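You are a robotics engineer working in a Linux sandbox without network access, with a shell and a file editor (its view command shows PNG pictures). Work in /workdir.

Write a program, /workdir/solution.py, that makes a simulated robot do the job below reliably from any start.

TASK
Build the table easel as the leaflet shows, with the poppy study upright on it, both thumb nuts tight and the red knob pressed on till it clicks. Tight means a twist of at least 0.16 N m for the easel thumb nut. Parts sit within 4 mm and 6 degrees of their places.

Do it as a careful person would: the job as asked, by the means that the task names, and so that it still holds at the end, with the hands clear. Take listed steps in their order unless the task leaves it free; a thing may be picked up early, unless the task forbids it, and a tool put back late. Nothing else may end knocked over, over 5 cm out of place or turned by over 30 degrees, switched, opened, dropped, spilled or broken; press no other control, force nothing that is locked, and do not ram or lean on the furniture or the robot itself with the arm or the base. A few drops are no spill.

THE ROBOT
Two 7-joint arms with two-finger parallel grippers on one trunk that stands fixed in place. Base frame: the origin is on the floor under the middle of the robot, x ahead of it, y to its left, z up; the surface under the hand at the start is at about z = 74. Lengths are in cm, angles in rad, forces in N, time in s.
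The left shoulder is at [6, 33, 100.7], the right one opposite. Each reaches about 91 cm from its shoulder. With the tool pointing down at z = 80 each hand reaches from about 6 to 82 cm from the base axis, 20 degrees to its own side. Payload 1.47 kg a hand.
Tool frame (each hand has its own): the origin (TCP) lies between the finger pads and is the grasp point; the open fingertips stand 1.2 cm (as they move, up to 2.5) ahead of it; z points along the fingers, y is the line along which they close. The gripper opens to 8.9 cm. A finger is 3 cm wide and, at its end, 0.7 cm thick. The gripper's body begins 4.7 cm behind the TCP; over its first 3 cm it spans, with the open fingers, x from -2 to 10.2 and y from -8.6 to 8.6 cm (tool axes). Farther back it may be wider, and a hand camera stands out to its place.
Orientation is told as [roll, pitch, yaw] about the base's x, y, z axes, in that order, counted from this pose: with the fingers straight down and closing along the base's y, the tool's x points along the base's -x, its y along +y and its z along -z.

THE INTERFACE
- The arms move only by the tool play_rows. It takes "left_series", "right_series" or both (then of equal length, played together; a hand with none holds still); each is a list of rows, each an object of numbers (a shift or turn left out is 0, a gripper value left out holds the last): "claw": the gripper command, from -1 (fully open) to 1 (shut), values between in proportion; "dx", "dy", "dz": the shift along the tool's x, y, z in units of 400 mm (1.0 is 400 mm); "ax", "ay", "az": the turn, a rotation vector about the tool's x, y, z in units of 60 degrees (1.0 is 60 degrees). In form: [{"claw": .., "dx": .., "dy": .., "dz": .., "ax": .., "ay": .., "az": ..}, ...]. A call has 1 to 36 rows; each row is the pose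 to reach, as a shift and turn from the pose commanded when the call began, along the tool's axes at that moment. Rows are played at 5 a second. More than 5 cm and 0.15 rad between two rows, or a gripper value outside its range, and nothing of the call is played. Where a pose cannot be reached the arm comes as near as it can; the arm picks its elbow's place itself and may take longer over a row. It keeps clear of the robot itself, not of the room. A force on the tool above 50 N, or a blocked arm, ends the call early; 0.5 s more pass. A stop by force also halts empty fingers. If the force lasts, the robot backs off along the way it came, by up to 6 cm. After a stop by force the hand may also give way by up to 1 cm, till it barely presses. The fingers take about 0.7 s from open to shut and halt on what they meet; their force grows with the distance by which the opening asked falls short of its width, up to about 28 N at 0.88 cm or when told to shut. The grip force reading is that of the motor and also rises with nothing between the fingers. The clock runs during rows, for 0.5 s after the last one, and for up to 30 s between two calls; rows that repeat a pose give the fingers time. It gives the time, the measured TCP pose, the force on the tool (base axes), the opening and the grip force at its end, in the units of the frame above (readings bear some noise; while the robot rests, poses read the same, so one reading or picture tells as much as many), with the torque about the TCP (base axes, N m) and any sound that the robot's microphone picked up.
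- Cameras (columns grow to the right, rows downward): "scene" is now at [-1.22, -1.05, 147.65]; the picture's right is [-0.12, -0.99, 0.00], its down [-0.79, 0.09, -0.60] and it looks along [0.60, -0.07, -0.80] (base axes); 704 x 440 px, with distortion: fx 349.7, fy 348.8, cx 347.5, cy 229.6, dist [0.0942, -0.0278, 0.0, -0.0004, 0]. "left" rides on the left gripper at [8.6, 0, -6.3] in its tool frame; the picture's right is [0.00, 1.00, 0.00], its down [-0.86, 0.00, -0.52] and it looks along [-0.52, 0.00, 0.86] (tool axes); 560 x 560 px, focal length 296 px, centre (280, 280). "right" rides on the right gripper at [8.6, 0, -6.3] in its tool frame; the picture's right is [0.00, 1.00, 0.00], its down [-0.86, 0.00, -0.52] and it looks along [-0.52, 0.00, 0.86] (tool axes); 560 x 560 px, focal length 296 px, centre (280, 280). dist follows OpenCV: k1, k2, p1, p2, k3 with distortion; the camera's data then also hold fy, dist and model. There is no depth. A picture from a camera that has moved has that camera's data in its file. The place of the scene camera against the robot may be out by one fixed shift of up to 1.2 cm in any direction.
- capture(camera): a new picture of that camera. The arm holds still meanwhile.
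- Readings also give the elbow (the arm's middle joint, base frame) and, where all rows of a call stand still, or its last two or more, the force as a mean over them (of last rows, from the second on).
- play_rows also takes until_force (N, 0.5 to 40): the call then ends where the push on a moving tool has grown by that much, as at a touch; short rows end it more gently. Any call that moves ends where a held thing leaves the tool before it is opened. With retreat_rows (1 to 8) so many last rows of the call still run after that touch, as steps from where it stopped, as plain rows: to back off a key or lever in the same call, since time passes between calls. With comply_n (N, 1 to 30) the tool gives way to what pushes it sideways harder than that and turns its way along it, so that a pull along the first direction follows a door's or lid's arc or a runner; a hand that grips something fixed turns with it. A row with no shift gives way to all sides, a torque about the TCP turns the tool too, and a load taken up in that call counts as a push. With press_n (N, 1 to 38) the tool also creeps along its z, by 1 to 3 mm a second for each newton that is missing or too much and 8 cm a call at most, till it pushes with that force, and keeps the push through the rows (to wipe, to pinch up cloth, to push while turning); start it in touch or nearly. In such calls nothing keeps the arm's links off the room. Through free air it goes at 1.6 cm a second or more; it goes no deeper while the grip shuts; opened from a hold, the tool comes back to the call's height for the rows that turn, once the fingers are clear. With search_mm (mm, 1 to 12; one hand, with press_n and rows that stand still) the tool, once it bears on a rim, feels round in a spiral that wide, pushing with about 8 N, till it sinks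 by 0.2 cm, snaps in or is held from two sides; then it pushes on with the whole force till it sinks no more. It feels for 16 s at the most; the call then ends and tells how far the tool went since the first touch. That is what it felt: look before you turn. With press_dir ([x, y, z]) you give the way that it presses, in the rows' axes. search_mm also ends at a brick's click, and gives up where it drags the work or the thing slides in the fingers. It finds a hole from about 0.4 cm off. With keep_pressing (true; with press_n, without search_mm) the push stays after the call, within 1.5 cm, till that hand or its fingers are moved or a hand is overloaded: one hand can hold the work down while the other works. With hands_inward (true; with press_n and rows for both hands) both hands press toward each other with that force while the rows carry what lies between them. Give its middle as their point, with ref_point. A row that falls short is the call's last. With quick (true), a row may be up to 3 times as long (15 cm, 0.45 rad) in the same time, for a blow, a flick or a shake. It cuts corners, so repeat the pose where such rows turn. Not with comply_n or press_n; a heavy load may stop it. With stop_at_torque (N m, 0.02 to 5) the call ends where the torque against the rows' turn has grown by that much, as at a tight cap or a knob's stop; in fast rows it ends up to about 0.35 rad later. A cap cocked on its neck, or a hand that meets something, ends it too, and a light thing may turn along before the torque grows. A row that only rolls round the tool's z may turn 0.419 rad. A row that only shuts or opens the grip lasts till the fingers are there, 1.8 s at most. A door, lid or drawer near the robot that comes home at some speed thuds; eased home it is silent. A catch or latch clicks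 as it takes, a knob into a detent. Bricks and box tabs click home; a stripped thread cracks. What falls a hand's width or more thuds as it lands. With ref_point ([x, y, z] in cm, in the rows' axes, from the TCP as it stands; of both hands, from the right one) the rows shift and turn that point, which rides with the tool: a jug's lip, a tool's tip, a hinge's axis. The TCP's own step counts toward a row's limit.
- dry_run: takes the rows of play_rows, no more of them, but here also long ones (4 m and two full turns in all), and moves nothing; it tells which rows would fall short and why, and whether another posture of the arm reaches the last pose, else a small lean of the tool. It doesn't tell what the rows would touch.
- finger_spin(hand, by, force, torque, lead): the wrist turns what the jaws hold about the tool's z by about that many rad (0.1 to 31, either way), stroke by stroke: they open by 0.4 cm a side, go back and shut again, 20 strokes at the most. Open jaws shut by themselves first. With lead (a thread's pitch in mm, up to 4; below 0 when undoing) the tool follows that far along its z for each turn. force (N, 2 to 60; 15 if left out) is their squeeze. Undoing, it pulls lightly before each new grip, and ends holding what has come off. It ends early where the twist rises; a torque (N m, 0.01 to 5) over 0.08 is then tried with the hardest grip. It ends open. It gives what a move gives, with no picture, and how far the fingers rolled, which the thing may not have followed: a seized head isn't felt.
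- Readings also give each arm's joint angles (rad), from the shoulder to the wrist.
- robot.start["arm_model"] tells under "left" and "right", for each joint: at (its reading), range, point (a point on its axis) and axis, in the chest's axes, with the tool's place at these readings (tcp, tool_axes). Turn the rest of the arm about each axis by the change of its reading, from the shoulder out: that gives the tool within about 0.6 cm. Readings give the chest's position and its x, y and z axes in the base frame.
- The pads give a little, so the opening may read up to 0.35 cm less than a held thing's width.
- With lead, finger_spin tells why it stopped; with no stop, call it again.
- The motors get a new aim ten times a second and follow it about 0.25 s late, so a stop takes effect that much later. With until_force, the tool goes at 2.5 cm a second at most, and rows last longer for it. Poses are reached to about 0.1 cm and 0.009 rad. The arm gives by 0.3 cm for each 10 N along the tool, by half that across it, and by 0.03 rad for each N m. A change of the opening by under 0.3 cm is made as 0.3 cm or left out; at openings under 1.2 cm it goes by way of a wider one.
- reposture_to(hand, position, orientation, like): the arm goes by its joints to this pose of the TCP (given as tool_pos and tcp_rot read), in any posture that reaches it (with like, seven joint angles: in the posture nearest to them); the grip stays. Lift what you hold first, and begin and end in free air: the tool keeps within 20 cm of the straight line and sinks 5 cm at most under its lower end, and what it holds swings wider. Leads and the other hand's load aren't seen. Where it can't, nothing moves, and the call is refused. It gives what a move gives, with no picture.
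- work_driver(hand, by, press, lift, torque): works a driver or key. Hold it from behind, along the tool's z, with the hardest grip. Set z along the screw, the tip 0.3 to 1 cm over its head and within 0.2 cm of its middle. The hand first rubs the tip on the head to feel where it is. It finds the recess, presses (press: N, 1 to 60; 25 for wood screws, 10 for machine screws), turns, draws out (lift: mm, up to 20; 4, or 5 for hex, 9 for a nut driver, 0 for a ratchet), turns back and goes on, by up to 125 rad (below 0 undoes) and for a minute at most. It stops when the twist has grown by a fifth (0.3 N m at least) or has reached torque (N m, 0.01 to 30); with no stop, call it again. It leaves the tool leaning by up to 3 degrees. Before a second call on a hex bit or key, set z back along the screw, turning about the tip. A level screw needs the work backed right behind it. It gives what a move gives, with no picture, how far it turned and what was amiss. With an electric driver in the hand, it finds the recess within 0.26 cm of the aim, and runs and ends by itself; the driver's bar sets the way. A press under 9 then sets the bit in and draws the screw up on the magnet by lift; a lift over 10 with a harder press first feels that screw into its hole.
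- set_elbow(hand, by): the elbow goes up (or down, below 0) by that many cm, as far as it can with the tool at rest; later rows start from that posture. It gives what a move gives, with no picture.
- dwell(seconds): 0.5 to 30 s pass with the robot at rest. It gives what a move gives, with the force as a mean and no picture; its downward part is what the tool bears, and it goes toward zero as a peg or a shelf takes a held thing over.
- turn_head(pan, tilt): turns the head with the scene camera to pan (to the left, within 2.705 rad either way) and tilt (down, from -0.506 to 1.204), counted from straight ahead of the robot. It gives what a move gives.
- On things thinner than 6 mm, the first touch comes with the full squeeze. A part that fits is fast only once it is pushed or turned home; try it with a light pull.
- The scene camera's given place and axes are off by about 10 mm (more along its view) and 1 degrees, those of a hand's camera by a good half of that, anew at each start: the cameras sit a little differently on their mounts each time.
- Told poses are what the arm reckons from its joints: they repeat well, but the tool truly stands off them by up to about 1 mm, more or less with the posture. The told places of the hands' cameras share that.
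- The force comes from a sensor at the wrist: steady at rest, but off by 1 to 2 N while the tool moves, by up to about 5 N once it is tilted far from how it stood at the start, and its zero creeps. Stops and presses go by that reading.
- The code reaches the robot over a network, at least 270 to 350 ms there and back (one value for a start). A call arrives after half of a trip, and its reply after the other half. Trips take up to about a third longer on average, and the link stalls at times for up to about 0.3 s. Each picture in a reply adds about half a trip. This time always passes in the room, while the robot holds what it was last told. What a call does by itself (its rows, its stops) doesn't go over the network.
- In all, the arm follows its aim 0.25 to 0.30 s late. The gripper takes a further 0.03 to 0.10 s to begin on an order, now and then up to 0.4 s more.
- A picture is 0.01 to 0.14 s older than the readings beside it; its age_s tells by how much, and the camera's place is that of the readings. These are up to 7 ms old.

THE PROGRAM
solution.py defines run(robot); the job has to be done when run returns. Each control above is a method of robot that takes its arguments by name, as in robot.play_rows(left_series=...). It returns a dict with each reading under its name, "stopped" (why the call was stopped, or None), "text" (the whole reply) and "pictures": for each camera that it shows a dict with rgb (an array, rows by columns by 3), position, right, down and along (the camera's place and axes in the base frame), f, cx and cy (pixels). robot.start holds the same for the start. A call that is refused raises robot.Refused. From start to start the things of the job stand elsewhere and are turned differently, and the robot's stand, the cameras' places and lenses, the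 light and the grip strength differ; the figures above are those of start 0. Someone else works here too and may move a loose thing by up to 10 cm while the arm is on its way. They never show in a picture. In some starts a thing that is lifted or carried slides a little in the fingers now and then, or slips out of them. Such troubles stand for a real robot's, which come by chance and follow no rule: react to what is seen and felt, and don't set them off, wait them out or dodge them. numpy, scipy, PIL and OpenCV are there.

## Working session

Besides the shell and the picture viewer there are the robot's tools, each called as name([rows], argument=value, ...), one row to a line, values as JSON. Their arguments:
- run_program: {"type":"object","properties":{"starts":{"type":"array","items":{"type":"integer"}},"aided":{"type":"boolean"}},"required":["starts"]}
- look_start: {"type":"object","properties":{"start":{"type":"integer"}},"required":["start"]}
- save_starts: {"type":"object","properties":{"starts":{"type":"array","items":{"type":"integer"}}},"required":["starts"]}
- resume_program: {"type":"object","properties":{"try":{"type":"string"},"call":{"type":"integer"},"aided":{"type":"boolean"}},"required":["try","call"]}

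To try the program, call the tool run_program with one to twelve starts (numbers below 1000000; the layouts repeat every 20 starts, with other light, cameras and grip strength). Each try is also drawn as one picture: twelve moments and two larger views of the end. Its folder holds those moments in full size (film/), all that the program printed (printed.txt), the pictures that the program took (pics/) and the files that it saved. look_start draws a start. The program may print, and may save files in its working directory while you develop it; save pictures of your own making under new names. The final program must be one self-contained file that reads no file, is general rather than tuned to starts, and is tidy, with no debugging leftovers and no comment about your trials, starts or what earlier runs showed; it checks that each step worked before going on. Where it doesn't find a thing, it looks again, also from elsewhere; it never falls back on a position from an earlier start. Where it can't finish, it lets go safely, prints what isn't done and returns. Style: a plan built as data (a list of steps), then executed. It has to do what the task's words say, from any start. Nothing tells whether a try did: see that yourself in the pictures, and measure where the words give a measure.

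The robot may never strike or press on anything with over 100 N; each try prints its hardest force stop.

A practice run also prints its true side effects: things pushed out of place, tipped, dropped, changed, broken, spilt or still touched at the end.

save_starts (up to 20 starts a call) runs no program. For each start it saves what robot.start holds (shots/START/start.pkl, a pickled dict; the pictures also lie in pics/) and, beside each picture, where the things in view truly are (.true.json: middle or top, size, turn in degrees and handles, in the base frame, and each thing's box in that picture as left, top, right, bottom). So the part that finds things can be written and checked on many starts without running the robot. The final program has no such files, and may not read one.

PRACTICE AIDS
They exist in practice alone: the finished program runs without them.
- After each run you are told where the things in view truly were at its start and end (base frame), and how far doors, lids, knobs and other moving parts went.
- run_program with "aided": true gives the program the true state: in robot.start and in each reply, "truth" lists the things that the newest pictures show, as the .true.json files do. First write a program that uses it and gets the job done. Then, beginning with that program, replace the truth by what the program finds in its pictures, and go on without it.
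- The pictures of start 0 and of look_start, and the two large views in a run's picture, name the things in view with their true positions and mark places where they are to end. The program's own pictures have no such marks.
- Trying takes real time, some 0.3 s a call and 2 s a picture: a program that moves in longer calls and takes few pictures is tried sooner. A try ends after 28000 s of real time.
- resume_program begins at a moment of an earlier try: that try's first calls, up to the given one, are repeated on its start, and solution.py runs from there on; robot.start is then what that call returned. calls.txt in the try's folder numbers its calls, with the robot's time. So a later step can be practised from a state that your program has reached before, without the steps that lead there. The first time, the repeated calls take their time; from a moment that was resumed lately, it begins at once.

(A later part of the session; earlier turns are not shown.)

View /workdir/runs/016_start31/film.png

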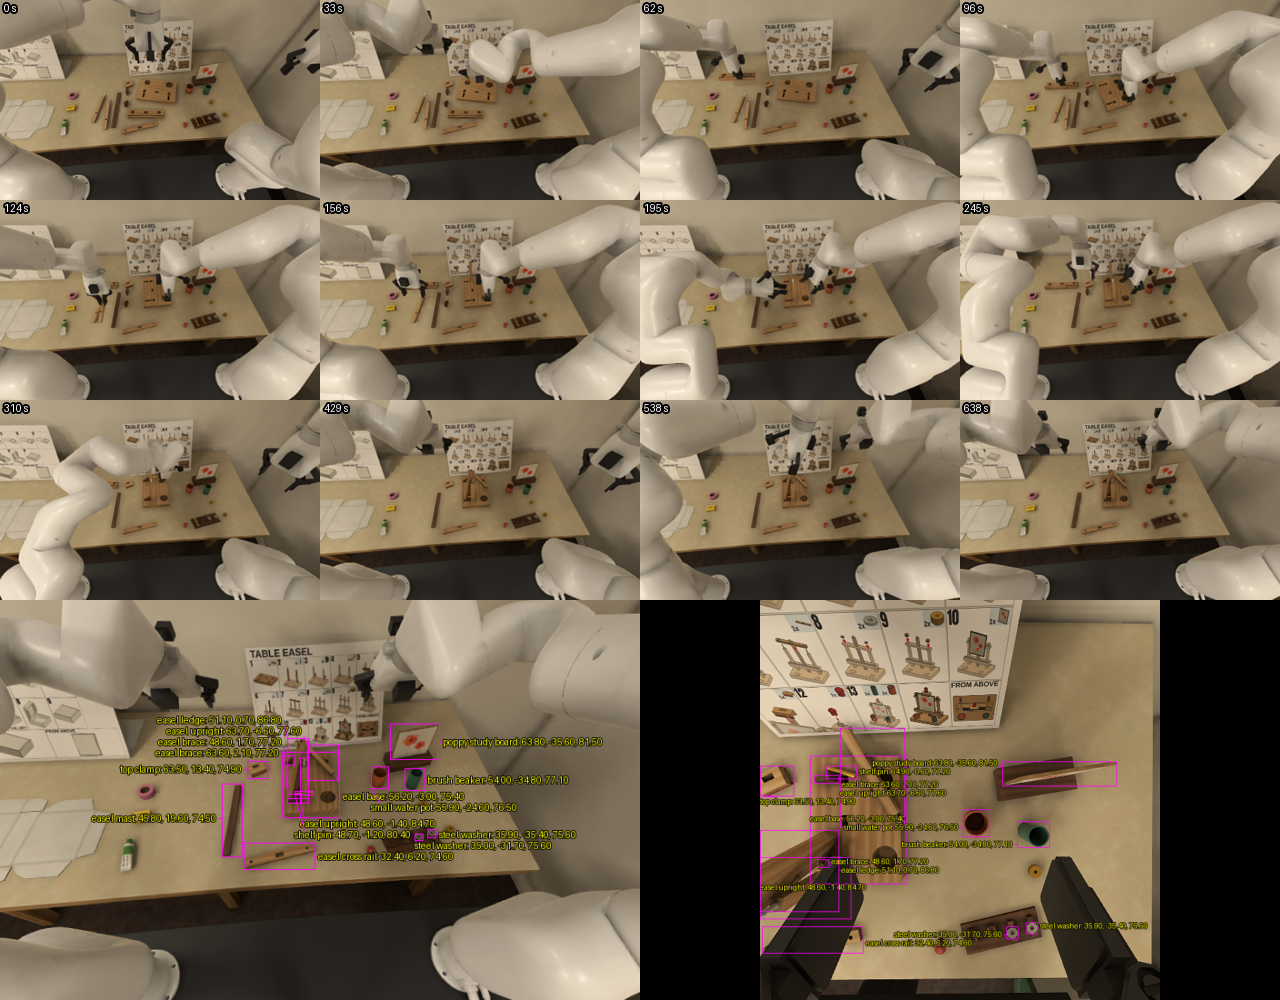

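```bash
cd /workdir; ./lg.sh 016_start32 "STEP base" 24 | grep -v "bounds 1\|viewpoints"; grep -n "^ *2[3-6] " runs/016_start32/dbg.txt | cut -c1-250 | tail -8;  sed -n 20,30p runs/016_start32/calls.txt | cut -c1-300; ./lg.sh 016_start35 "STEP ledge" 14; ./lg.sh 016_start35 "STEP base" 30
```

```text
 17 38.9 ==== STEP base
 17 38.9 rehearsed [ 49. -10. 0.] 12.700 [0.6 0.4 0.8 0.9 1.6 1.4 0.1 0.5 0.1 0.9 0.9 0.8 0.7 0.5 0.3 0.1 1.3 0.8]
 17 38.9 rehearsed [49. -7. 0.3] 12.500 [0.4 0.5 0.8 1.1 1.7 1.4 0.1 0.3 0.1 0.9 0.9 0.8 0.7 0.4 0.3 0.1 1.2 0.8]
 17 38.9 rehearsed [ 49. -13. -0.15] 13.700 [0.7 0.5 0.8 0.8 1.6 2.2 0.1 0.6 0.1 0.9 0.9 0.8 0.7 0.4 0.3 0.1 1.4 0.8]
 17 38.9 rehearsed [ 49. -13. 0.15] 12.300 [0.4 0.3 0.8 0.9 1.6 1.4 0.1 0.4 0.1 0.9 0.9 0.8 0.7 0.5 0.3 0.1 1.2 0.8]
 17 38.9 base track 0.689 [[45.563 -8.564 1.497] [49. -7. 0.3 ]]
 17 38.9 clearing ledge
 17 38.9 grasp ledge left 0 0.100 [34.618 1.116 78.045]
 19 51.8 measured [[ledge [459] 1.000]] #1
 19 51.8 off by [0.028 0.002]
 22 56.8 still there 540 0.901 #2
 25 60.3 measured [[ledge [498] 0.810]] #3
 25 60.3 in hand [ 0.138 -0.087 -0.055 -0.025 0.009 0.004]
 26 63.1 left reposture_to stopped (left hand): the held thing left the tool; the commanded pose is now the measured one force [1.1 2.6 0.1] opening 0.000
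 26 63.1 TROUBLE the ledge slipped out of the fingers
 60 141.8 TROUBLE the ledge cannot be found
 93 217.5 TROUBLE the ledge cannot be found
 126 294.9 TROUBLE the ledge cannot be found
 126 294.9 TROUBLE Traceback (most recent call last):
<run_path>.Trouble: the ledge cannot be found

88:  23   58.6    left play_rows None force [-0.2  0.1  0.6] opening 1.810
89:  24   60.3    left play_rows None force [ 0.3 -0.1 -1. ] opening 1.810
90:  25   60.3 measured [[ledge [498] 0.810]] #3
91:  25   60.3 bounds 1
92:  25   60.3 in hand [ 0.138 -0.087 -0.055 -0.025  0.009  0.004]
93:  26   63.1    left reposture_to stopped (left hand): the held thing left the tool; the commanded pose is now the measured one force [1.1 2.6 0.1] opening 0.000
94:  26   63.1 TROUBLE the ledge slipped out of the fingers
20 54.0 s play_rows
21 56.8 s play_rows
22 57.2 s capture
23 58.6 s play_rows
24 60.3 s play_rows
25 60.6 s capture
26 63.1 s reposture_to
27 64.6 s play_rows
28 66.2 s play_rows
29 66.6 s capture
30 67.1 s capture
 241 362.6 ==== STEP ledge
 241 362.6 grasp ledge left 4 0.210 [52.471 35.093 78.066]
 246 373.0 measured [[ledge [434] 0.750]] #58
 246 373.0 off by [0.306 0.009]
 248 377.8 left play_rows TOUCH 10 [-0.8 0.4 1.5] opening 2.670
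 248 377.8 missed
 249 379.0 grasp ledge left 1 0.330 [54.781 38.659 78.099]
 252 386.0 measured [[ledge [430] 0.600]] #59
 252 386.0 off by [0.169 0.004]
 254 390.6 left play_rows TOUCH 9 [0.2 0. 1.2] opening 2.670
 254 390.6 missed
 255 392.0 grasp ledge left 2 0.330 [53.755 36.765 78.075]
 258 397.9 measured [[ledge [430] 0.710]] #60
 258 397.9 off by [0.130 0.002]
 17 37.0 ==== STEP base
 17 37.0 rehearsed [ 51.5 -10. 0. ] 62.200 [ 0.6 0.4 0.8 0.8 50. 2.6 0.1 0.5 0.1 0.9 0.9 0.8 0.7 0.6 0.3 0.1 1.2 0.8]
 17 37.0 rehearsed [51.5 -4. 0. ] 15.200 [0.6 0.5 0.8 0.9 2.8 2.6 0.1 0.6 0.1 0.9 0.9 0.8 0.7 0.6 0.3 0.1 1.2 0.8]
 17 37.0 rehearsed [46.5 -7. 0. ] 15.100 [0.5 0.4 0.8 0.9 2.8 2.6 0.1 0.5 0.1 0.9 0.9 0.7 0.7 0.6 0.3 0.1 1.4 0.8]
 17 37.0 rehearsed [56.5 -7. 0. ] 15.400 [0.6 0.5 0.8 0.8 2.8 2.6 0.1 0.6 0.1 1. 0.9 0.8 0.7 0.6 0.3 0.1 1.2 0.8]
 17 37.0 base track 3.774 [[51.733 -8.628 -1.118] [46.5 -7. 0. ]]
 17 37.0 clearing ledge
 17 37.0 grasp ledge left 5 0.110 [38.247 -9.526 78.066]
 19 50.3 measured [[ledge [464] 1.000]] #1
 19 50.3 off by [0.161 0.003]
 22 55.2 still there 551 0.972 #2
 25 58.5 measured [[ledge [509] 0.930]] #3
 25 58.5 bounds 1
 25 58.5 in hand [-0.049 0.035 0.091 -0.015 -0.003 0.006]
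 28 64.1 measured [[ledge [510] 0.940]] #4
 28 64.1 bounds 1
 28 64.1 in hand [-0.05 0.029 0.094 -0.014 -0.003 0.006]
 30 67.5 left play_rows TOUCH 3 [0. 0.2 1.1] opening 1.800
 32 70.6 grasp base left 4 0.070 [51. 1.552 78.013]
 35 75.0 measured [[base [277] 0.970]] #5
 35 75.0 off by [0.031 0.003]
 38 80.0 still there 262 0.973 #6
 39 81.9 drag 16 of 16
 45 93.1 measured [[base [274] 0.310]] #7
 45 93.1 measured [[base [287] 0.980]] #8
 45 93.1 base track 0.115 [[47.165 -7.939 -0.116] [46.5 -7. 0. ]]
 45 93.1 grasp base left 4 0.020 [ 36.891 -11.445 78.066]
 47 95.3 measured [[base [282] 0.970]] #9
 47 95.3 off by [0.046 0.000]
 50 100.1 still there 262 0.973 #10
```

```bash
cd /workdir; python3 - <<'E'
from dev import *
for n in (31,32):
    o=log(f'runs/016_start{n}')
    for e in o:
        if isinstance(e[3],dict) and 'left the tool' in (e[3].get('stopped') or ''):
            k=o.index(e)
            for f in o[k-5:k+1]:
                r=f[3]; print(f[0],f[1],{a:np.round(b,2).tolist() for a,b in f[2].items() if a in('position','orientation','like')}, r['time_s'],r['left_tool_pos'],r['left_tcp_rot'],r['left_opening'],r['left_gripper_force'],r['left_contact_force'],r.get('heard'),r['left_joint angles'])
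            print(e[3]['text'])
E
```

```text
Traceback (most recent call last):
  File "<stdin>", line 8, in <module>
KeyError: 'time_s'
```

```bash
cd /workdir; cat logger.py; python3 - <<'E'
from dev import *
for n in (31,32):
    o=log(f'runs/016_start{n}')
    for e in o:
        if isinstance(e[3],dict) and 'left the tool' in (e[3].get('stopped') or ''):
            k=o.index(e)
            for f in o[k-5:k+1]:
                r=f[3]
                if f[1]!='capture': print(f[0],f[1],{a:np.round(b,2).tolist() for a,b in f[2].items() if a in('position','orientation','like')}, r['time_s'],r['left_tool_pos'],r['left_tcp_rot'],r['left_opening'],r['left_gripper_force'],r['left_contact_force'],r.get('heard'),r['left_joint angles'])
E
ls runs/016_start32/pics | head -30 | tr '\n' ' '; cat sh.py
```

```text
import pickle, time, os
class Logged:
    """development only: records every call"""
    def __init__(s, robot):
        s.r = robot; s.start = robot.start; s.Refused = robot.Refused; s.n = 0; s.t = robot.start.get("time_s", 0); s.t0 = time.time()
        s.last = robot.start; s.f = open("log.pkl", "wb"); s.put("start", {}, robot.start)
    def put(s, name, k, o):
        if isinstance(o, dict):
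            o = dict(o); o["pictures"] = {c: {a: b for a, b in p.items() if a != "rgb"} for c, p in (o.get("pictures") or {}).items()}
        pickle.dump((s.n, name, k, o), s.f); s.f.flush()
    def __getattr__(s, name):
        f = getattr(s.r, name)
        def g(**k):
            s.n += 1
            try: o = f(**k)
            except s.Refused as e:
                s.put(name, k, str(e)); raise
            s.t = o.get("time_s", s.t); s.put(name, k, o)
            if "left_tool_pos" in o: s.last = o
            return o
        return g
254 play_rows {} 391.2 [62.02, 27.93, 78.12] [0.002, -0.003, 1.568] 1.81 27.9 [-0.3, 0.2, 0.4] None [0.07, 0.553, 0.024, 1.847, -0.024, 0.742, -1.466]
255 play_rows {} 392.9 [61.99, 27.96, 86.03] [0.0, -0.002, 1.568] 1.81 27.8 [-0.5, 0.2, -1.0] None [0.061, 0.419, 0.035, 1.805, -0.021, 0.918, -1.47]
257 reposture_to {'position': [57.13, -5.26, 119.48], 'orientation': [-0.03, 0.43, 2.38], 'like': [0.64, 0.29, -0.01, 1.17, 0.03, 1.24, -0.12]} 396.0 [57.08, -5.33, 119.46] [-0.026, 0.433, 2.386] 1.81 27.8 [-0.3, -0.4, -1.1] None [0.593, 0.29, 0.054, 1.173, 0.007, 1.246, -0.108]
258 reposture_to {'position': [58.33, -3.44, 101.03], 'orientation': [0.02, -0.01, -3.11], 'like': [0.61, 0.61, -0.02, 1.07, 0.04, 1.45, 0.62]} 398.4 [58.34, -3.42, 101.09] [0.023, -0.005, -3.119] 0.0 22.7 [-0.5, 0.6, 0.1] None [0.623, 0.609, -0.038, 1.072, 0.044, 1.452, 0.609]
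21 play_rows {} 56.8 [34.65, 1.15, 78.11] [-0.002, -0.007, -1.873] 2.68 0.1 [0.2, 0.0, 0.0] None [0.86, 0.206, -0.023, 2.402, 0.023, 0.532, 2.089]
23 play_rows {} 58.6 [34.64, 1.15, 78.13] [-0.002, -0.007, -1.873] 1.81 28.2 [-0.2, 0.1, 0.6] None [0.86, 0.204, -0.023, 2.403, 0.021, 0.532, 2.089]
24 play_rows {} 60.3 [34.58, 1.16, 86.07] [-0.002, -0.007, -1.873] 1.81 28.1 [0.3, -0.1, -1.0] None [0.857, 0.016, -0.019, 2.354, 0.01, 0.77, 2.1]
26 reposture_to {'position': [54.89, 30.4, 86.07], 'orientation': [-0.03, -0.01, -2.62], 'like': [0.03, 0.22, 0.03, 2.09, -0.03, 0.86, 0.6]} 63.1 [50.3, 18.05, 86.18] [-0.021, 0.0, -2.335] 0.0 22.8 [1.1, 2.6, 0.1] None [0.346, 0.145, -0.014, 2.183, -0.01, 0.833, 1.145]
000_left.json 000_left.png 000_right.json 000_right.png 000_scene.json 000_scene.png 002_left.json 002_left.png 005_left.json 005_left.png 007_left.json 007_left.png 010_right.json 010_right.png 013_right.json 013_right.png 015_right.json 015_right.png 018_right.json 018_right.png 022_left.json 022_left.png 025_left.json 025_left.png 029_left.json 029_left.png 032_left.json 032_left.png 037_left.json 037_left.png """sh.py rundir n [n...] : overlays of measurement numbers (show.pkl) -> v/s.png ; options -s scale -f (full frame)"""
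from dev import *
a=sys.argv[1:]; scale=3; full='-f' in a; a=[x for x in a if x!='-f']; raw='-r' in a; a=[x for x in a if x!='-r']; box=None
if '-s' in a: i=a.index('-s'); scale=float(a[i+1]); del a[i:i+2]
if '-b' in a: i=a.index('-b'); box=int(a[i+1]); del a[i:i+2]
ims=[];labs=[]
for x in a:
    if not x.lstrip('c').isdigit():
        d=x if x.startswith('runs') else 'runs/'+x; L={e[0]:e for e in log(d)}; S={}
        if os.path.exists(d+'/show.pkl'):
            f=open(d+'/show.pkl','rb')
            while 1:
                try: n,o=pickle.load(f); S[n]=o
                except Exception: break
        continue
    for call,ss in (S[int(x)] if x.isdigit() else [(int(x[1:]),[])]):
        im=cv2.imread(L[call][3]['file']); im=cv2.resize(im,None,fx=scale,fy=scale,interpolation=cv2.INTER_CUBIC); im=(255*(im/255.)**.8).astype(np.uint8).copy()
        for px,miss,trust in ss if not raw else []:
            for p,m,t in zip(px,miss,trust): cv2.circle(im,tuple(np.round(((p+.5)*scale-.5)*16).astype(int)),14,(0,255,0) if abs(m)<1.2 and t>.3 else (0,0,255),-1,cv2.LINE_AA,4)
        if not ss and x.isdigit() and not full: continue
        if ss and not full:
            p=ss[0][0]; lo=p.min(0)-35; hi=p.max(0)+35
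            if box: c=(lo+hi)/2; lo=c-box/2; hi=c+box/2
            lo=(np.maximum(lo,0)*scale).astype(int); hi=(hi*scale).astype(int); im=im[lo[1]:hi[1],lo[0]:hi[0]]
        ims.append(im); labs.append(f'{d[5:]} #{x} c{call}')
tile(ims,'v/s.png',1700,labs)
```

```bash
cd /workdir; python3 sh.py 016_start35 4 5 58 59 60 -s 1.2 -f; grep -n "^ *\(2[6-9]\|3[0-4]\) " runs/016_start35/dbg.txt | cut -c1-200
```

```text
103:  26   61.2    left reposture_to None force [ 0.   0.2 -1.2] opening 1.800
104:  27   64.1    left reposture_to None force [ 0.1  0.  -1.2] opening 1.800
105:  28   64.1 measured [[ledge [510] 0.940]] #4
106:  28   64.1 bounds 1
107:  28   64.1 in hand [-0.05   0.029  0.094 -0.014 -0.003  0.006]
108:  29   66.2    left play_rows None force [-2.  -1.3  7. ] opening 1.800
109:  30   67.5    left play_rows stopped in row 3 (left hand): the force on the tool changed by as much as was asked; the commanded pose now lies on the row's line, as far along as the tool got force
110:  31   69.5    left play_rows None force [ 0.2  0.  -0.3] opening 2.730
111:  32   70.6    left play_rows None force [ 0.1  0.1 -0.4] opening 2.730
112:  32   70.6 grasp base left 4 0.070 [51.     1.552 78.013]
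113:  33   72.4    left play_rows None force [ 0.4  0.3 -0.4] opening 8.880
114:  34   75.0    left reposture_to None force [ 0.1  0.1 -0.4] opening 8.880
```

View /workdir/v/s.png

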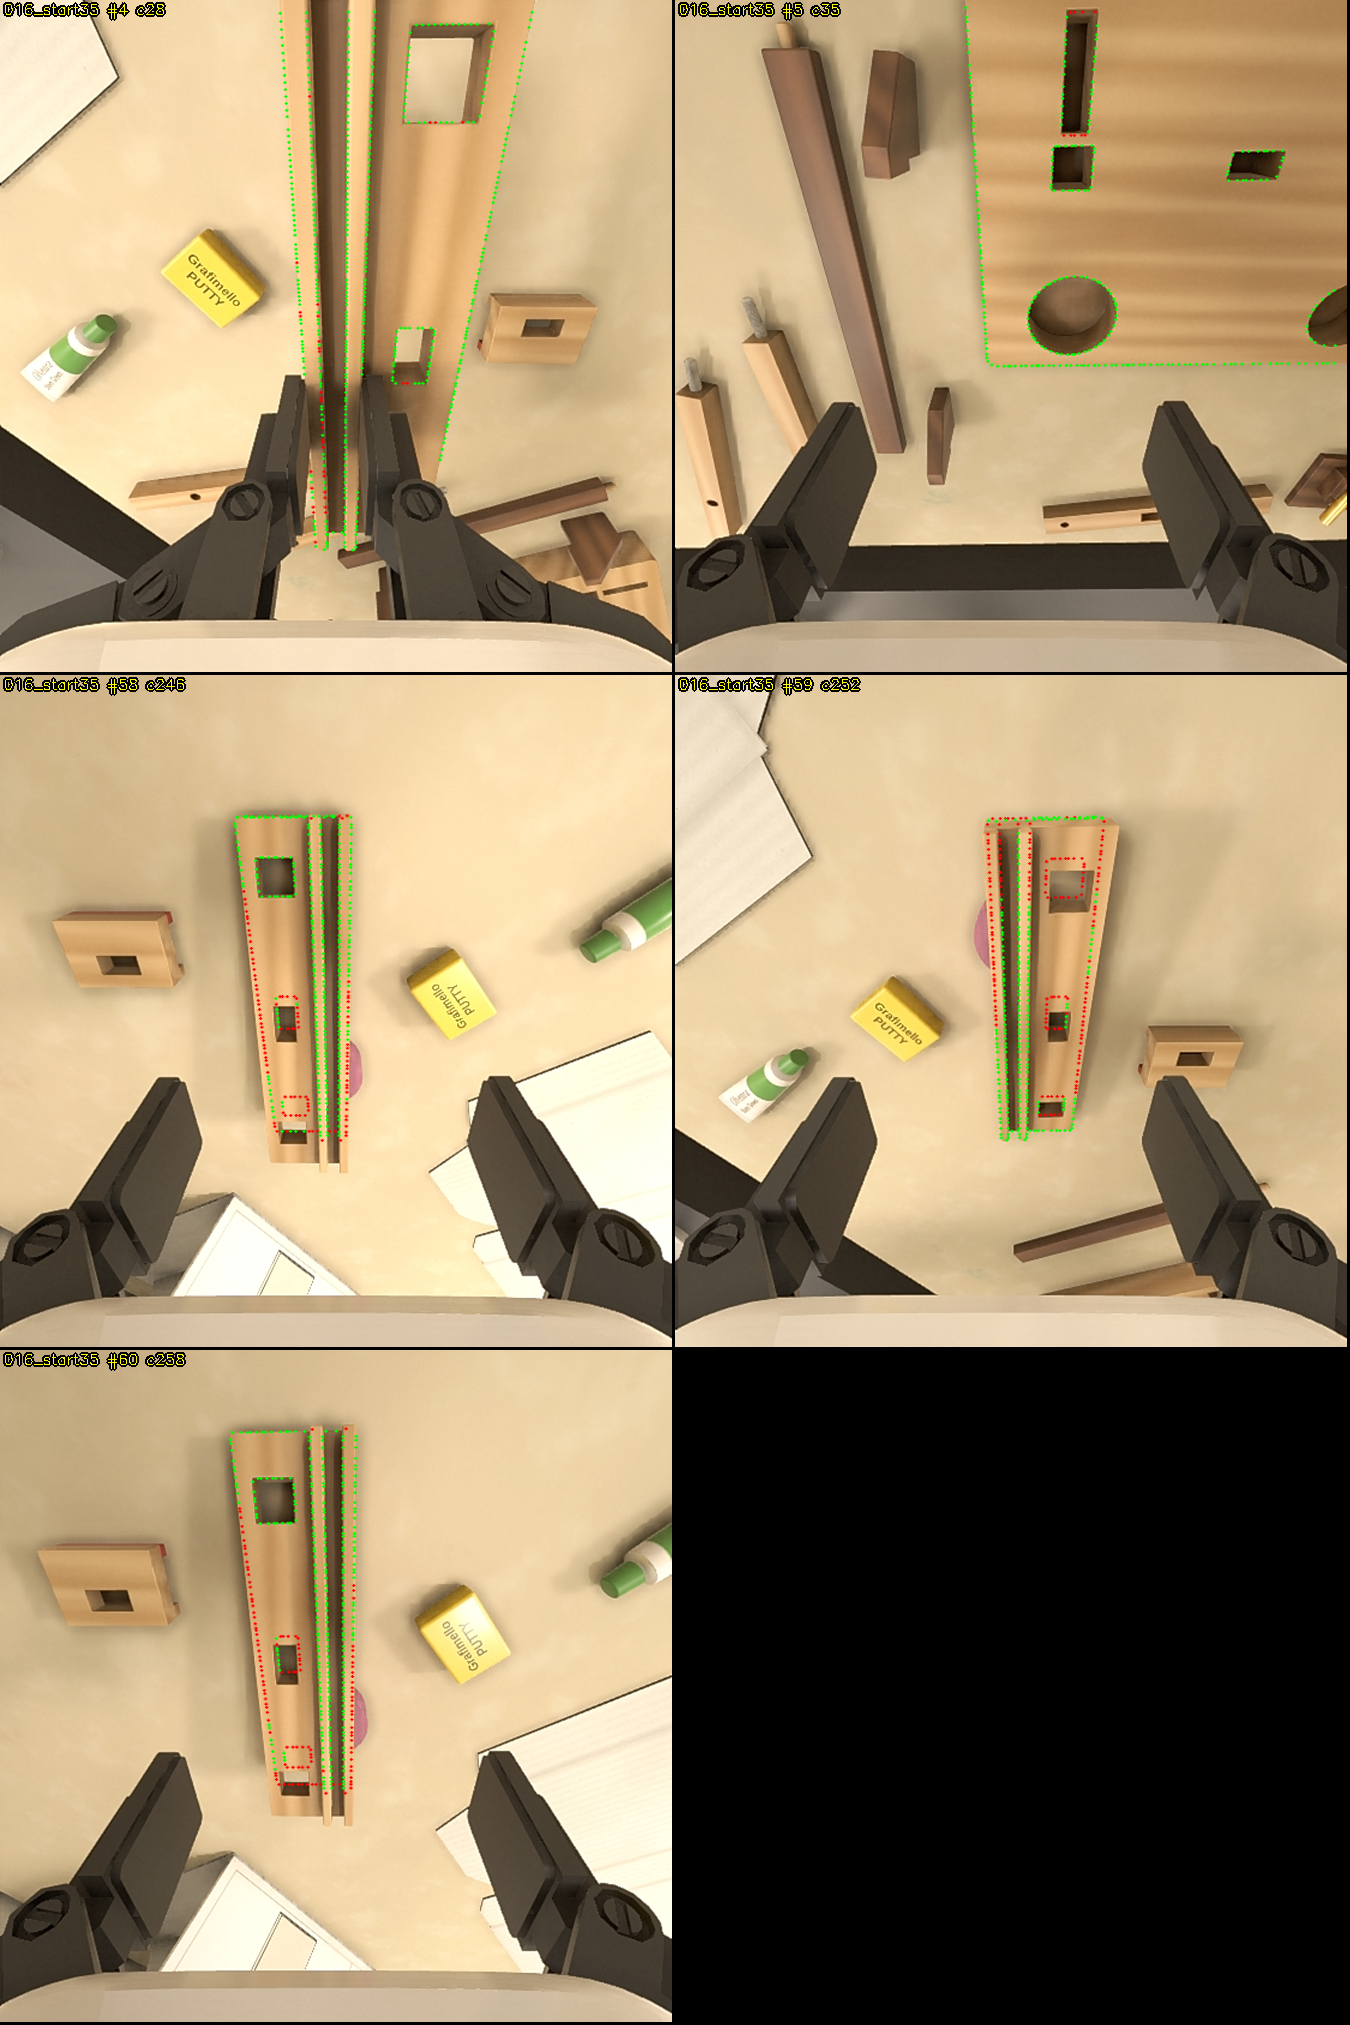

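```bash
cd /workdir; ./lg.sh 016_start37 "STEP right brace" 200 | grep -v "bounds 1\|still there\|off by\|in hand" | cut -c1-130 | sed -n 1,95p
```

```text
 83 165.2 ==== STEP right brace
 83 165.2 grasp brace left 0 0.270 [52.645 11.043 79.174]
 86 171.4 measured [[brace [71] 1.000]] #17
 92 180.1 measured [[brace [52] 0.980]] #19
 92 180.1 seating left 0.790
 93 183.4 viewpoints 15 16 [1.513 1.774 1.987]
 97 186.6 measured [[brace [52 69] 0.890] [base [223 291] 0.980]] #20
 97 186.6 line up [[0.043 1.935 2.669]] [ 0.016 0.005 -0.004]
 100 189.7 measured [[brace [49 15] 0.900] [base [218 268] 0.950]] #21
 100 189.7 line up [[-0.044 -0.154 -0.014]] [-0.005 -0.006 0.001]
 103 192.0 measured [[brace [53 22] 0.800] [base [213 270] 0.950]] #22
 103 192.0 line up [[0.022 -0.088 -0.042]] [-0.006 -0.002 -0.006]
 106 194.3 measured [[brace [47 21] 0.850] [base [214 269] 0.950]] #23
 106 194.3 line up [[0.038 -0.037 0.061]] [-0.001 -0.004 -0.008]
 107 198.3 left play_rows TOUCH 10 [ 0.8 -0.4 -0.4] opening 1.000
 107 198.3 pushed 0.590 of 1.110
 108 208.8 felt [ 0.24 0.99 -1.88] [4.1 0.3 5.1]
 109 210.4 left play_rows TOUCH 4 [-0.2 -0.5 0.1] opening 1.000
 109 210.4 pushed 0.000 of 0.440
 109 210.4 left 0.040
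 114 214.5 measured [[brace [52 24] 0.480] [base [224 290] 0.500]] #24
 114 214.5 seated right brace [ 0.008 -0.017 0.191 -0. -0.004 -0.008]
 114 214.5 STATE right brace
 114 214.5 ==== STEP left brace
 114 214.5 relay brace
 114 214.5 grasp brace left 4 6.080 [71.165 11.109 78.03 ]
 116 217.9 measured [[brace [66] 0.970]] #25
 122 226.6 measured [[brace [50] 0.840]] #27
 124 229.4 measured [[brace [49] 0.860]] #28
 126 234.7 left play_rows TOUCH 10 [-0.2 -0.4 0.6] opening 1.000
 128 237.5 grasp brace left 0 0.080 [57.64 27.543 79.167]
 131 240.9 measured [[brace [71] 0.990]] #29
 137 249.5 measured [[brace [54] 1.000]] #31
 137 249.5 seating left 0.720
 138 252.2 viewpoints 37 31 [1.156 1.464 1.529]
 140 252.2 measured [[brace [52 0] 0.940] [base [239 293] 0.410]] #32
 140 252.2 TROUBLE the base is not where it was
 143 255.2 found again: base [59.506 -5.913 74.055]
 143 255.2 seating left 0.630
 144 257.8 viewpoints 31 30 [1.145 1.599 1.796]
 146 257.8 measured [[brace [53 0] 0.940] [base [239 285] 0.950]] #33
 146 257.8 line up [[0.030 1.741 2.652]] [ 0.002 0.004 -0.007]
 149 261.2 measured [[brace [50 23] 0.790] [base [220 272] 0.970]] #34
 149 261.2 line up [[-0.045 -0.040 -0.022]] [-0.001 0. 0.002]
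 152 263.5 measured [[brace [52 23] 0.840] [base [224 271] 0.960]] #35
 152 263.5 line up [[0.054 -0.009 -0.006]] [-0.001 -0.002 -0.001]
 153 267.3 left play_rows TOUCH 9 [ 0.6 -0.4 -0.3] opening 1.000
 153 267.3 pushed 0.480 of 1.040
 154 273.1 left play_rows stopped in row 1 (left hand): it sank and bears again, or is held from two sides; the commanded pose is 
 154 273.1 felt [-0.12 0. -1.96] [ 0.2 -0.4 -0.1]
 155 274.8 left play_rows TOUCH 4 [ 0.2 -0.5 0.3] opening 1.000
 155 274.8 pushed 0.000 of 0.400
 155 274.8 left 0.004
 160 278.9 measured [[brace [59 31] 0.860] [base [251 270] 0.960]] #36
 160 278.9 seated left brace [-0.007 0.028 0.021 -0.012 0.001 0.012]
 160 278.9 STATE left brace
 160 278.9 ==== STEP right pin
 160 278.9 grasp pin left 0 0.870 [ 32.78 -19.551 77.615]
 164 288.3 measured [[pin [49] 0.840]] #37
 170 297.0 measured [[pin [26] 0.850]] #39
 170 297.0 seating left 2.170
 172 302.5 viewpoints 71 2 [2.14 3.203]
 176 308.1 measured [[pin [25 27] 0.850] [upright [18 156] 0.800] [base [155 229] 0.970]] #40
 176 308.1 line up [[0.140 -2.741 0.304]] [ 0.002 0.002 -0.006]
 179 311.8 measured [[pin [20 19] 0.870] [upright [17 155] 0.780] [base [184 205] 0.970]] #41
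 179 311.8 line up [[-0.010 0.067 0.025]] [0.001 0.003 0.008]
 180 315.8 left play_rows TOUCH 9 [-1.1 -1.4 1.2] opening 0.790
 180 315.8 pushed 0.630 of 0.980
 181 317.6 left play_rows TOUCH 5 [-1.2 -1.7 1.4] opening 0.790
 181 317.6 pushed 0.000 of 0.450
 182 324.9 felt [ 0.07 0.09 -0.09] [-1.4 -1.1 1.7]
 183 328.4 pushed 3.010 of 3.040
 188 333.0 measured [[pin [30 28] 0.830] [base [203 230] 0.980]] #42
 188 333.0 seated right pin [ 0.029 -0.093 -0.015 -0.002 0. -0.006]
 188 333.0 STATE right pin
 188 333.0 ==== STEP left pin
 188 333.0 grasp pin left 0 0.730 [ 32.453 -15.765 77.615]
 193 341.9 measured [[pin [49] 0.900]] #43
 199 350.6 measured [[pin [20] 0.650]] #45
 199 350.6 measured [[pin [25] 0.710]] #46
 199 350.6 measured [[pin [23] 0.740]] #47
 199 350.6 bounds 3
 199 350.6 seating left 2.280
 200 354.1 viewpoints 76 5 [1.631 1.663 1.893]
 203 357.1 measured [[pin [28 33] 0.850] [upright [17 171] 0.860] [base [267 264] 0.980]] #48
 203 357.1 line up [[0.225 -2.700 0.036]] [0.005 0.007 0.039]
 206 359.9 measured [[pin [26 34] 1.000] [upright [17 193] 0.850] [base [302 249] 0.980]] #49
 206 359.9 line up [[0.026 -0.023 0.032]] [ 0.008 -0.002 0.004]
 207 364.0 left play_rows TOUCH 10 [-1.2 -1.5 1.3] opening 0.790
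 207 364.0 pushed 0.690 of 1.070
 208 365.9 left play_rows TOUCH 5 [-0.9 -0.5 0.3] opening 0.790
 208 365.9 pushed 0.090 of 0.490
 209 373.2 felt [ 0.22 0.67 -0.06] [-1.1 -1. 1. ]
 210 375.7 left play_rows TOUCH 8 [-1.1 -0.7 0.2] opening 0.790
 210 375.7 pushed 1.170 of 2.390
```

```bash
cd /workdir; cat > st.py <<'E'
"""st.py batch step-pattern: one line per run and step"""
import sys,re,glob
for d in sorted(glob.glob(f'runs/{sys.argv[1]}_*')):
    cur=None; out={}
    for l in open(d+'/dbg.txt'):
        w=l.split()
        if len(w)<3 or not w[0].isdigit(): continue
        t=' '.join(w[2:])
        if t.startswith('==== STEP'): cur=t[10:]; out[cur]=[]; n=0; continue
        if cur is None: continue
        o=out[cur]
        if t.startswith('grasp'): o.append(f'G:{w[3][:3]}{w[4][0]}{w[5]}')
        elif t.startswith('line up'): n+=1
        elif t.startswith('pushed'): o.append((f'L{n} ' if n else '')+f'p{float(w[3]):.2f}/{float(w[5]):.2f}'); n=0
        elif t.startswith('felt'): o.append('F'+re.sub(r'\s+',' ',t[5:t.index(']')+1]))
        elif t.startswith('left ') and len(w)==4: o.append(f'left{float(w[3]):.2f}')
        elif t.startswith('TROUBLE the') or t.startswith('TROUBLE no'): o.append('!!'+t[8:38])
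        elif t.startswith('missed'): o.append('MISS')
        elif t.startswith('bounds') and w[3]!='1': o.append('b'+w[3])
        elif t.startswith('seated'): o.append('S'+' '.join(f'{float(x):.2f}' for x in re.findall(r'-?\d+\.\d*(?:e-?\d+)?',t)))
    for k,o in out.items():
        if re.search(sys.argv[2],k): print(d.split('start')[1],k[:7],' '.join(o)[:int(sys.argv[3]) if len(sys.argv)>3 else 230])
E
python3 st.py 016 pin; python3 st.py 016 brace
```

```text
20 right p G:pinr0 L2 p0.71/1.10 p0.46/0.49 p2.79/2.72 S0.03 0.11 0.02 -0.00 -0.00 0.00
20 left pi G:pinl0 L3 p0.60/1.03 p0.05/0.53 F[1.27 3.2 0. ] p-0.01/-0.27 S-0.02 0.10 0.03 0.01 -0.00 -0.02
21 right p G:pinl1 !!there is no clear way for the  G:pinl1 !!there is no clear way for the  G:pinl1 !!there is no clear way for the  G:pinl1 !!there is no clear way for the 
25 right p G:pinl0 !!there is no clear way for the  !!there is no clear way for the  L5 p1.10/1.06 p2.74/2.76 S0.00 0.02 0.06 0.00 0.00 -0.01
25 left pi G:pinl0 MISS G:pinl1 L2 p0.66/1.05 p-0.01/0.50 F[ 0.16 0.66 -0.05] p2.50/2.53 S-0.01 0.01 -0.01 0.01 -0.00 -0.00
28 right p G:pinl0 L3 p1.10/1.07 p2.81/2.77 S0.00 0.00 0.02 0.00 0.00 -0.01
28 left pi G:pinl0 L3 p0.64/1.01 p0.48/0.46 p2.70/2.68 S0.01 0.04 0.04 0.01 -0.00 -0.01
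30 right p G:pinr0 L2 p1.10/1.03 p2.69/2.73 S0.00 -0.05 0.01 0.00 -0.00 -0.00
30 left pi G:pinl0 L2 p0.91/1.07 p0.24/0.26 p2.75/2.72 S0.01 -0.09 0.02 -0.00 -0.00 0.00
31 right p G:pinl1 L3 p0.96/1.05 p1.04/2.88 !!the pin is stuck on its way L4 p0.86/0.89 p2.76/2.83 S-0.13 -0.01 -0.14 0.01 0.00 -0.01
31 left pi G:pinl1 L3 p1.06/1.08 p2.91/2.82 S0.03 0.04 0.06 -0.01 0.00 0.00
35 right p G:pinl0 L2 p0.73/1.01 p0.33/0.38 p2.72/2.75 S0.05 -0.01 -0.05 -0.00 -0.00 -0.01
35 left pi G:pinl1 L3 p0.67/1.05 p0.44/0.49 p2.81/2.74 S0.01 0.13 0.02 -0.00 -0.00 -0.00
37 right p G:pinl0 L2 p0.63/0.98 p0.00/0.45 F[ 0.07 0.09 -0.09] p3.01/3.04 S0.03 -0.09 -0.01 -0.00 0.00 -0.01
37 left pi G:pinl0 b3 L2 p0.69/1.07 p0.09/0.49 F[ 0.22 0.67 -0.06] p1.17/2.39 !!the pin is stuck on its way b3 !!the pin cannot be lined up b3 b8 L11 p1.07/1.06 p2.80/2.79 S-0.09 0.00 0.38 -0.01 0.00 -0.00
38 right p !!no hand reaches the place !!no hand reaches the place !!no hand reaches the place !!no hand reaches the place
39 right p G:pinr0 L3 p0.57/1.01 p0.09/0.54 F[-0.54 2.08 -0.03] p1.03/1.00 S0.03 0.09 -0.03 -0.01 -0.00 -0.00
39 left pi G:pinl1 L2 p0.96/1.04 p2.90/2.88 S0.02 -0.01 0.02 0.00 -0.00 0.00
20 right b G:bral8 G:bral0 L4 p1.06/1.03 p0.90/0.87 p0.48/0.87 left-0.01 S-0.02 0.02 -0.02 -0.00 -0.01 0.01
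20 left br G:bral5 G:bral0 L3 p0.51/1.02 F[ 0.01 0.03 -1.89] p-0.00/0.42 left0.02 S-0.02 0.07 0.00 -0.00 -0.01 0.01
21 right b G:bral0 L3 p1.08/1.10 p0.90/0.92 p0.52/0.92 left0.00 S0.01 0.06 0.06 -0.01 -0.00 -0.00
21 left br G:bral4 G:bral0 L4 p1.03/1.06 p0.96/0.93 p0.45/0.87 left0.02 S-0.01 0.07 0.03 -0.01 -0.01 -0.01
25 right b G:bral0 L3 p1.00/1.01 p0.93/0.91 p0.45/0.88 left0.03 S-0.04 0.04 -0.01 -0.01 0.01 0.00
25 left br G:bral4 G:bral0 L3 p0.45/1.03 F[-0.07 -0.14 -1.99] p0.00/0.39 left-0.01 S-0.03 0.03 0.03 -0.01 0.01 0.01
28 right b G:bral0 L3 p0.63/1.10 p-0.02/0.57 F[ 0.48 0.89 -1.87] p0.01/0.42 left0.01 S-0.02 0.06 0.01 -0.01 0.00 -0.00
28 left br G:bral4 G:bral0 L4 p0.57/1.05 p0.55/0.58 p0.81/0.83 p0.49/0.92 left0.03 S0.00 0.01 0.03 -0.02 0.00 0.01
30 right b G:bral0 L2 p1.03/0.99 p0.92/0.86 p0.48/0.84 left-0.04 S-0.03 0.02 0.01 -0.01 0.00 0.01
30 left br G:bral4 G:bral0 L3 p0.54/1.00 p0.02/0.56 F[ 0.19 1.09 -1.87] p-0.00/0.37 left-0.03 S0.01 0.08 -0.30 -0.02 -0.00 0.00
31 right b G:bral0 L5 p0.72/1.10 p0.37/0.48 p0.93/0.91 p0.52/0.88 left-0.04 S-0.02 0.03 -0.00 -0.01 0.01 0.02
31 left br G:bral0 L2 p0.49/0.98 p0.05/0.59 F[ 0.34 0.75 -1.85] p-0.00/0.39 left-0.01 S-0.06 0.07 0.03 -0.00 0.01 0.02
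35 right b G:bral0 L4 p0.49/1.00 F[ 0.05 0.08 -1.93] p0.00/0.38 left-0.02 S0.04 0.03 0.02 -0.01 -0.01 0.01
35 left br G:bral4 G:bral0 L4 p0.51/0.99 p0.01/0.58 F[-0.03 -0.06 -1.91] p0.00/0.36 left-0.04 S-0.04 0.03 0.00 -0.00 0.00 0.01
37 right b G:bral0 L4 p0.59/1.11 F[ 0.24 0.99 -1.88] p0.00/0.44 left0.04 S0.01 -0.02 0.19 -0.00 -0.00 -0.01
37 left br G:bral4 G:bral0 !!the base is not where it was L3 p0.48/1.04 F[-0.12 0. -1.96] p0.00/0.40 left0.00 S-0.01 0.03 0.02 -0.01 0.00 0.01
38 right b G:bral0 L3 p1.04/1.04 p0.89/0.90 p0.48/0.91 left0.03 S-0.04 0.09 0.01 -0.01 0.01 -0.00
38 left br G:bral5 G:bral0 L4 p0.50/1.07 F[-0.03 0.04 -1.9 ] p-0.00/0.47 left0.07 S-0.05 0.07 0.01 0.00 0.01 0.01
39 right b G:bral0 L5 p0.73/1.11 p0.41/0.48 p0.89/0.87 p0.52/0.88 left-0.04 S-0.03 0.07 0.04 -0.01 0.01 0.00
39 left br G:bral0 L4 p1.01/1.06 p0.91/0.95 p0.45/0.94 left0.09 S0.02 0.02 0.03 -0.01 -0.01 -0.01
```

```bash
cd /workdir; python3 st.py 016 upright; for s in ledge mast rail washer nut study clamp knob pot; do python3 st.py 016 $s 330; done
```

```text
20 right u G:uprl3 L3 p0.57/1.15 F[-0.03 0.17 -1.95] p-0.00/0.43 left0.03 S-0.04 0.07 -0.06 0.00 0.00 -0.02
20 left up G:uprl0 L2 p1.05/1.05 p0.89/0.90 p0.60/0.91 left-0.09 S-0.02 -0.04 -0.12 -0.01 -0.00 -0.01
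21 right u G:uprr3 L4 p0.95/1.02 p1.00/0.97 p0.41/0.87 left0.06 S0.02 0.03 -0.08 0.00 -0.00 -0.01
21 left up G:uprl0 L3 p0.63/1.09 p0.54/0.56 p0.78/0.82 p0.54/0.94 left-0.00 S0.00 0.01 -0.08 0.00 -0.00 0.00
25 right u G:uprl3 L3 p1.07/1.10 p0.93/0.93 p0.60/0.90 left-0.10 S0.03 -0.06 -0.08 -0.01 -0.00 0.01
25 left up G:uprl3 MISS G:uprl0 G:uprl0 L3 p1.21/1.21 p0.95/0.90 p0.84/0.85 left-0.40 S-0.01 -0.03 -0.12 -0.00 -0.00 -0.01
28 right u G:uprl3 L4 p1.09/1.07 p0.86/0.88 p0.50/0.92 left0.02 S0.01 0.00 -0.10 -0.00 0.00 -0.00
28 left up G:uprl3 L3 p0.99/0.99 p0.89/0.90 p0.49/0.91 left0.02 S0.01 0.10 -0.08 0.00 0.00 0.00
30 right u G:uprl5 G:uprl5 L3 p1.00/1.04 p0.95/0.94 p0.47/0.89 left0.02 S-0.00 0.01 -0.11 -0.00 0.00 -0.01
30 left up G:uprl3 L3 p0.56/1.03 p0.00/0.57 F[-0.22 0.47 -1.93] p-0.00/0.35 left-0.05 S0.03 -0.12 -0.06 -0.01 -0.00 0.02
31 right u G:uprl3 L4 p1.21/1.12 p0.84/0.81 p0.57/0.87 left-0.10 S0.01 -0.07 -0.09 -0.01 0.00 -0.01
31 left up G:uprl3 L4 p0.97/1.04 p0.96/0.97 p0.53/0.91 left-0.02 S0.01 -0.12 -0.07 -0.01 0.00 0.01
35 right u G:uprl0 L3 p0.88/1.00 p0.33/0.22 p0.65/0.69 p0.65/0.94 left-0.11 S0.00 -0.14 -0.11 -0.01 -0.00 -0.01
35 left up G:uprl3 L2 p0.91/1.01 p1.03/1.00 p0.53/0.87 left-0.06 S0.00 -0.14 -0.06 -0.02 -0.00 -0.01
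37 right u G:uprl3 L2 p0.51/0.97 p0.04/0.56 F[-0.06 0.12 -1.96] p0.00/0.26 left-0.14 S0.01 0.05 -0.05 -0.00 -0.00 0.01
37 left up G:uprl3 L3 p1.24/1.18 p0.77/0.84 p0.68/0.97 left-0.11 S-0.01 0.00 -0.13 -0.00 -0.00 -0.01
38 right u G:uprl5 L3 p0.94/1.02 p1.01/0.98 p0.41/0.87 left0.06 S0.06 0.01 -0.14 -0.00 -0.00 -0.01
38 left up G:uprl0 L3 p0.72/1.08 p0.43/0.46 p0.81/0.83 p0.60/0.92 left-0.08 S0.00 -0.12 -0.09 -0.01 0.00 -0.01
39 right u G:uprr3 L4 p1.13/1.09 p0.86/0.86 p0.52/0.90 left-0.02 S0.03 0.03 -0.05 -0.00 -0.00 0.00
39 left up G:uprl3 L3 p1.16/1.18 p0.87/0.92 p0.59/0.95 left-0.04 S0.00 0.00 -0.12 0.00 -0.00 0.00
20 ledge G:ledr1 L2 p0.97/1.01 p10.24/10.24 p0.47/0.90 left0.03 S0.06 -0.02 -0.02 0.04 0.00 -0.00
25 ledge G:ledr1 L3 p0.93/0.97 p10.26/10.24 p0.49/0.88 left-0.01 S0.03 -0.06 -0.05 0.07 -0.00 -0.00
28 ledge G:ledr4 L3 p1.21/1.18 p10.19/10.17 p0.44/0.88 left0.04 S-0.01 -0.02 -0.05 0.05 0.00 0.00
30 ledge G:ledr1 L3 p1.07/1.07 p10.21/10.20 p0.53/0.89 left-0.04 S0.07 -0.06 -0.07 0.04 -0.00 -0.01
31 ledge G:ledl4 !!the ledge slipped out of the f !!the ledge cannot be found !!the ledge cannot be found !!the ledge cannot be found
35 ledge G:ledl4 MISS G:ledl1 MISS G:ledl2 MISS G:ledl3 MISS G:ledl1 MISS G:ledl4 MISS G:ledl2 MISS G:ledl3 MISS !!no ledge could be taken up in  G:ledl1 MISS G:ledl4 MISS G:ledl2 MISS G:ledl3 MISS G:ledl1 MISS G:ledl4 MISS G:ledl2 MISS G:ledl3 MISS !!no ledge could be taken up in  G:ledl1 MISS G:ledl4 MISS G:ledl2 MISS G:ledl3 MISS G:le
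37 ledge G:ledr4 b3 L6 p1.06/1.03 p1.63/10.17 p0.04/9.44 left9.00 !!the ledge is stuck on its way G:ledl3 b8 b3 !!the ledge cannot be lined up G:ledl3 L13 p0.42/1.08 F[-0.13 -0.16 -1.93] p0.06/8.93 p0.04/9.77 left9.33 !!the ledge is stuck on its way b3 L4 p0.43/1.01 F[ 0.08 0.1 -0.94] p0.91/9.84 p-0.09/9.83 left9.52 !!the ledge is stuck 
39 ledge G:ledr4 L4 p0.98/1.02 p10.26/10.24 p0.53/0.88 left-0.05 S0.04 -0.01 -0.08 0.03 0.01 -0.00
20 mast G:masl3 L3 p0.97/1.01 L3 p1.02/1.03 p0.83/0.91 p0.57/0.98 left0.01 S0.04 0.12 -0.00 0.00 0.00 0.03
25 mast G:masl3 L4 p1.06/1.06 L3 p0.53/1.01 p0.04/0.58 F[ 0.05 -0.02 -1.89] p-0.00/0.35 left-0.05 S-0.01 0.07 -0.01 0.01 -0.00 0.02
28 mast G:masr3 L4 p1.05/1.04 L4 p0.56/1.07 F[ 0.08 -0.04 -1.86] p-0.00/0.45 left0.05 S0.05 0.06 -0.03 -0.01 -0.00 0.01
30 mast G:masl0 L3 p1.10/1.11 L5 p0.10/1.08 F[ 0.04 0.07 -1.94] p0.01/0.84 left0.43 !!the mast is stuck on its way b8 !!the base is not where it was !!there is no free place for the !!there is no free place for the
39 mast G:masl0 L3 p1.03/1.06 L5 p1.00/1.04 p0.97/0.94 p0.26/0.87 left0.21 S0.02 0.07 0.00 0.01 -0.00 -0.00
20 cross r G:rair0 L4 p0.47/1.20 F[ 0.32 0.05 -0.08] L4 p0.42/1.05 F[ 0.14 0.15 -0.08] L4 p0.41/1.07 F[ 0.21 0.06 -0.07] L5 p0.53/1.26 F[ 0.07 0.17 -0.05] !!the rail does not go in L8 p0.52/1.11 F[ 0.27 0.11 -0.06] L3 p0.42/1.07 F[-0.13 0.15 -3.94] L6 p0.26/1.08 F[ 0.45 -0.14 -2.02] p0.03/1.00 left0.57 !!the rail is stuck on its way b3 L5 
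25 cross r G:rair3 L2 p0.96/0.93 L2 p1.03/1.03 p1.28/1.30 p0.60/0.92 left-0.08 S-0.00 0.07 -0.09 -0.00 0.00 -0.00
28 cross r G:rail0 L8 p0.50/1.05 F[ 0.26 -0.09 -0.06] b3 b3 b3 !!the rail cannot be lined up !!there is no free place for the !!there is no free place for the !!there is no free place for the
39 cross r G:rair3 L6 p0.32/1.06 F[ 0.11 0.26 -0.16] L2 p0.84/0.89 L6 p0.42/1.16 F[ 0.23 0.2 -2.7 ] p-0.00/0.24 left-0.17 S0.03 -0.01 -0.09 0.00 -0.01 0.01
25 right w G:wasl0 L2 p0.96/1.01 p0.42/0.70 left-0.12 S0.03 0.04 -0.05 0.00 0.00 0.00
25 left wa G:wasl0 L4 p1.01/1.05 p0.31/0.69 left-0.02 S0.13 0.01 -0.03 0.00 0.00 -0.00
39 right w G:wasr0 L3 p1.24/1.13 p0.45/0.54 left-0.31 S0.02 -0.02 -0.09 -0.00 -0.00 0.00
39 left wa G:wasl0 !!there is no free place for the !!there is no free place for the !!there is no free place for the !!there is no free place for the
25 right t G:nutl0 L3 p0.65/1.13 S0.02 -0.04 -0.04 0.01 -0.00 0.00
25 left th G:nutr0 b3 b3 L2 p0.77/1.15 S0.12 0.02 -0.04 -0.00 0.01 -0.00
25 poppy s G:stur9 L8 p0.80/1.02 p0.07/0.32 p0.01/0.73 left0.32 S0.14 -0.12 -0.18 0.06 -0.00 -0.01
25 top cla G:clal3 L2 p1.08/1.01 p1.36/1.33 p0.88/0.87 left-0.41 S-0.00 0.13 -0.07 -0.02 0.01 -0.00
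25 red kno G:knor0 b3 L3 p0.46/1.04 p0.01/1.50 p0.01/1.50 p0.01/1.50 p0.00/1.50 !!the knob does not click b3 L3 p0.19/1.07 p-0.01/1.50 p0.01/1.50 p0.02/1.50 p-0.00/1.50 !!the knob does not click L3 p0.15/0.89 p0.01/1.50 p0.01/1.50 p-0.00/1.50 p0.00/1.50 !!the knob does not click L4 p0.22/0.97 p0.03/1.50 p0.73/1.50 p0.19/1.50 S0.05 0.06 0.0
25 water p G:potr1 b3 G:potr1 b3 G:potr1 b3 G:potr1 b3 G:potr1 b3 G:potr1 b3 G:potr1 b3 G:potr1 b3 !!no pot could be taken up in a  G:potr1 b3 G:potr1 b3 L2 p0.01/1.13 F[ 0.34 0.01 -0.05] L3 p-0.00/1.08 F[0.38 0. 0.01] L3 p0.00/1.07 F[ 0.38 -0.08 -0.01] L4 p-0.02/1.14 F[ 0.43 -0.03 -0.03] !!the pot does not go in G:potr1 b3 G:potr1 b3 G:po
```

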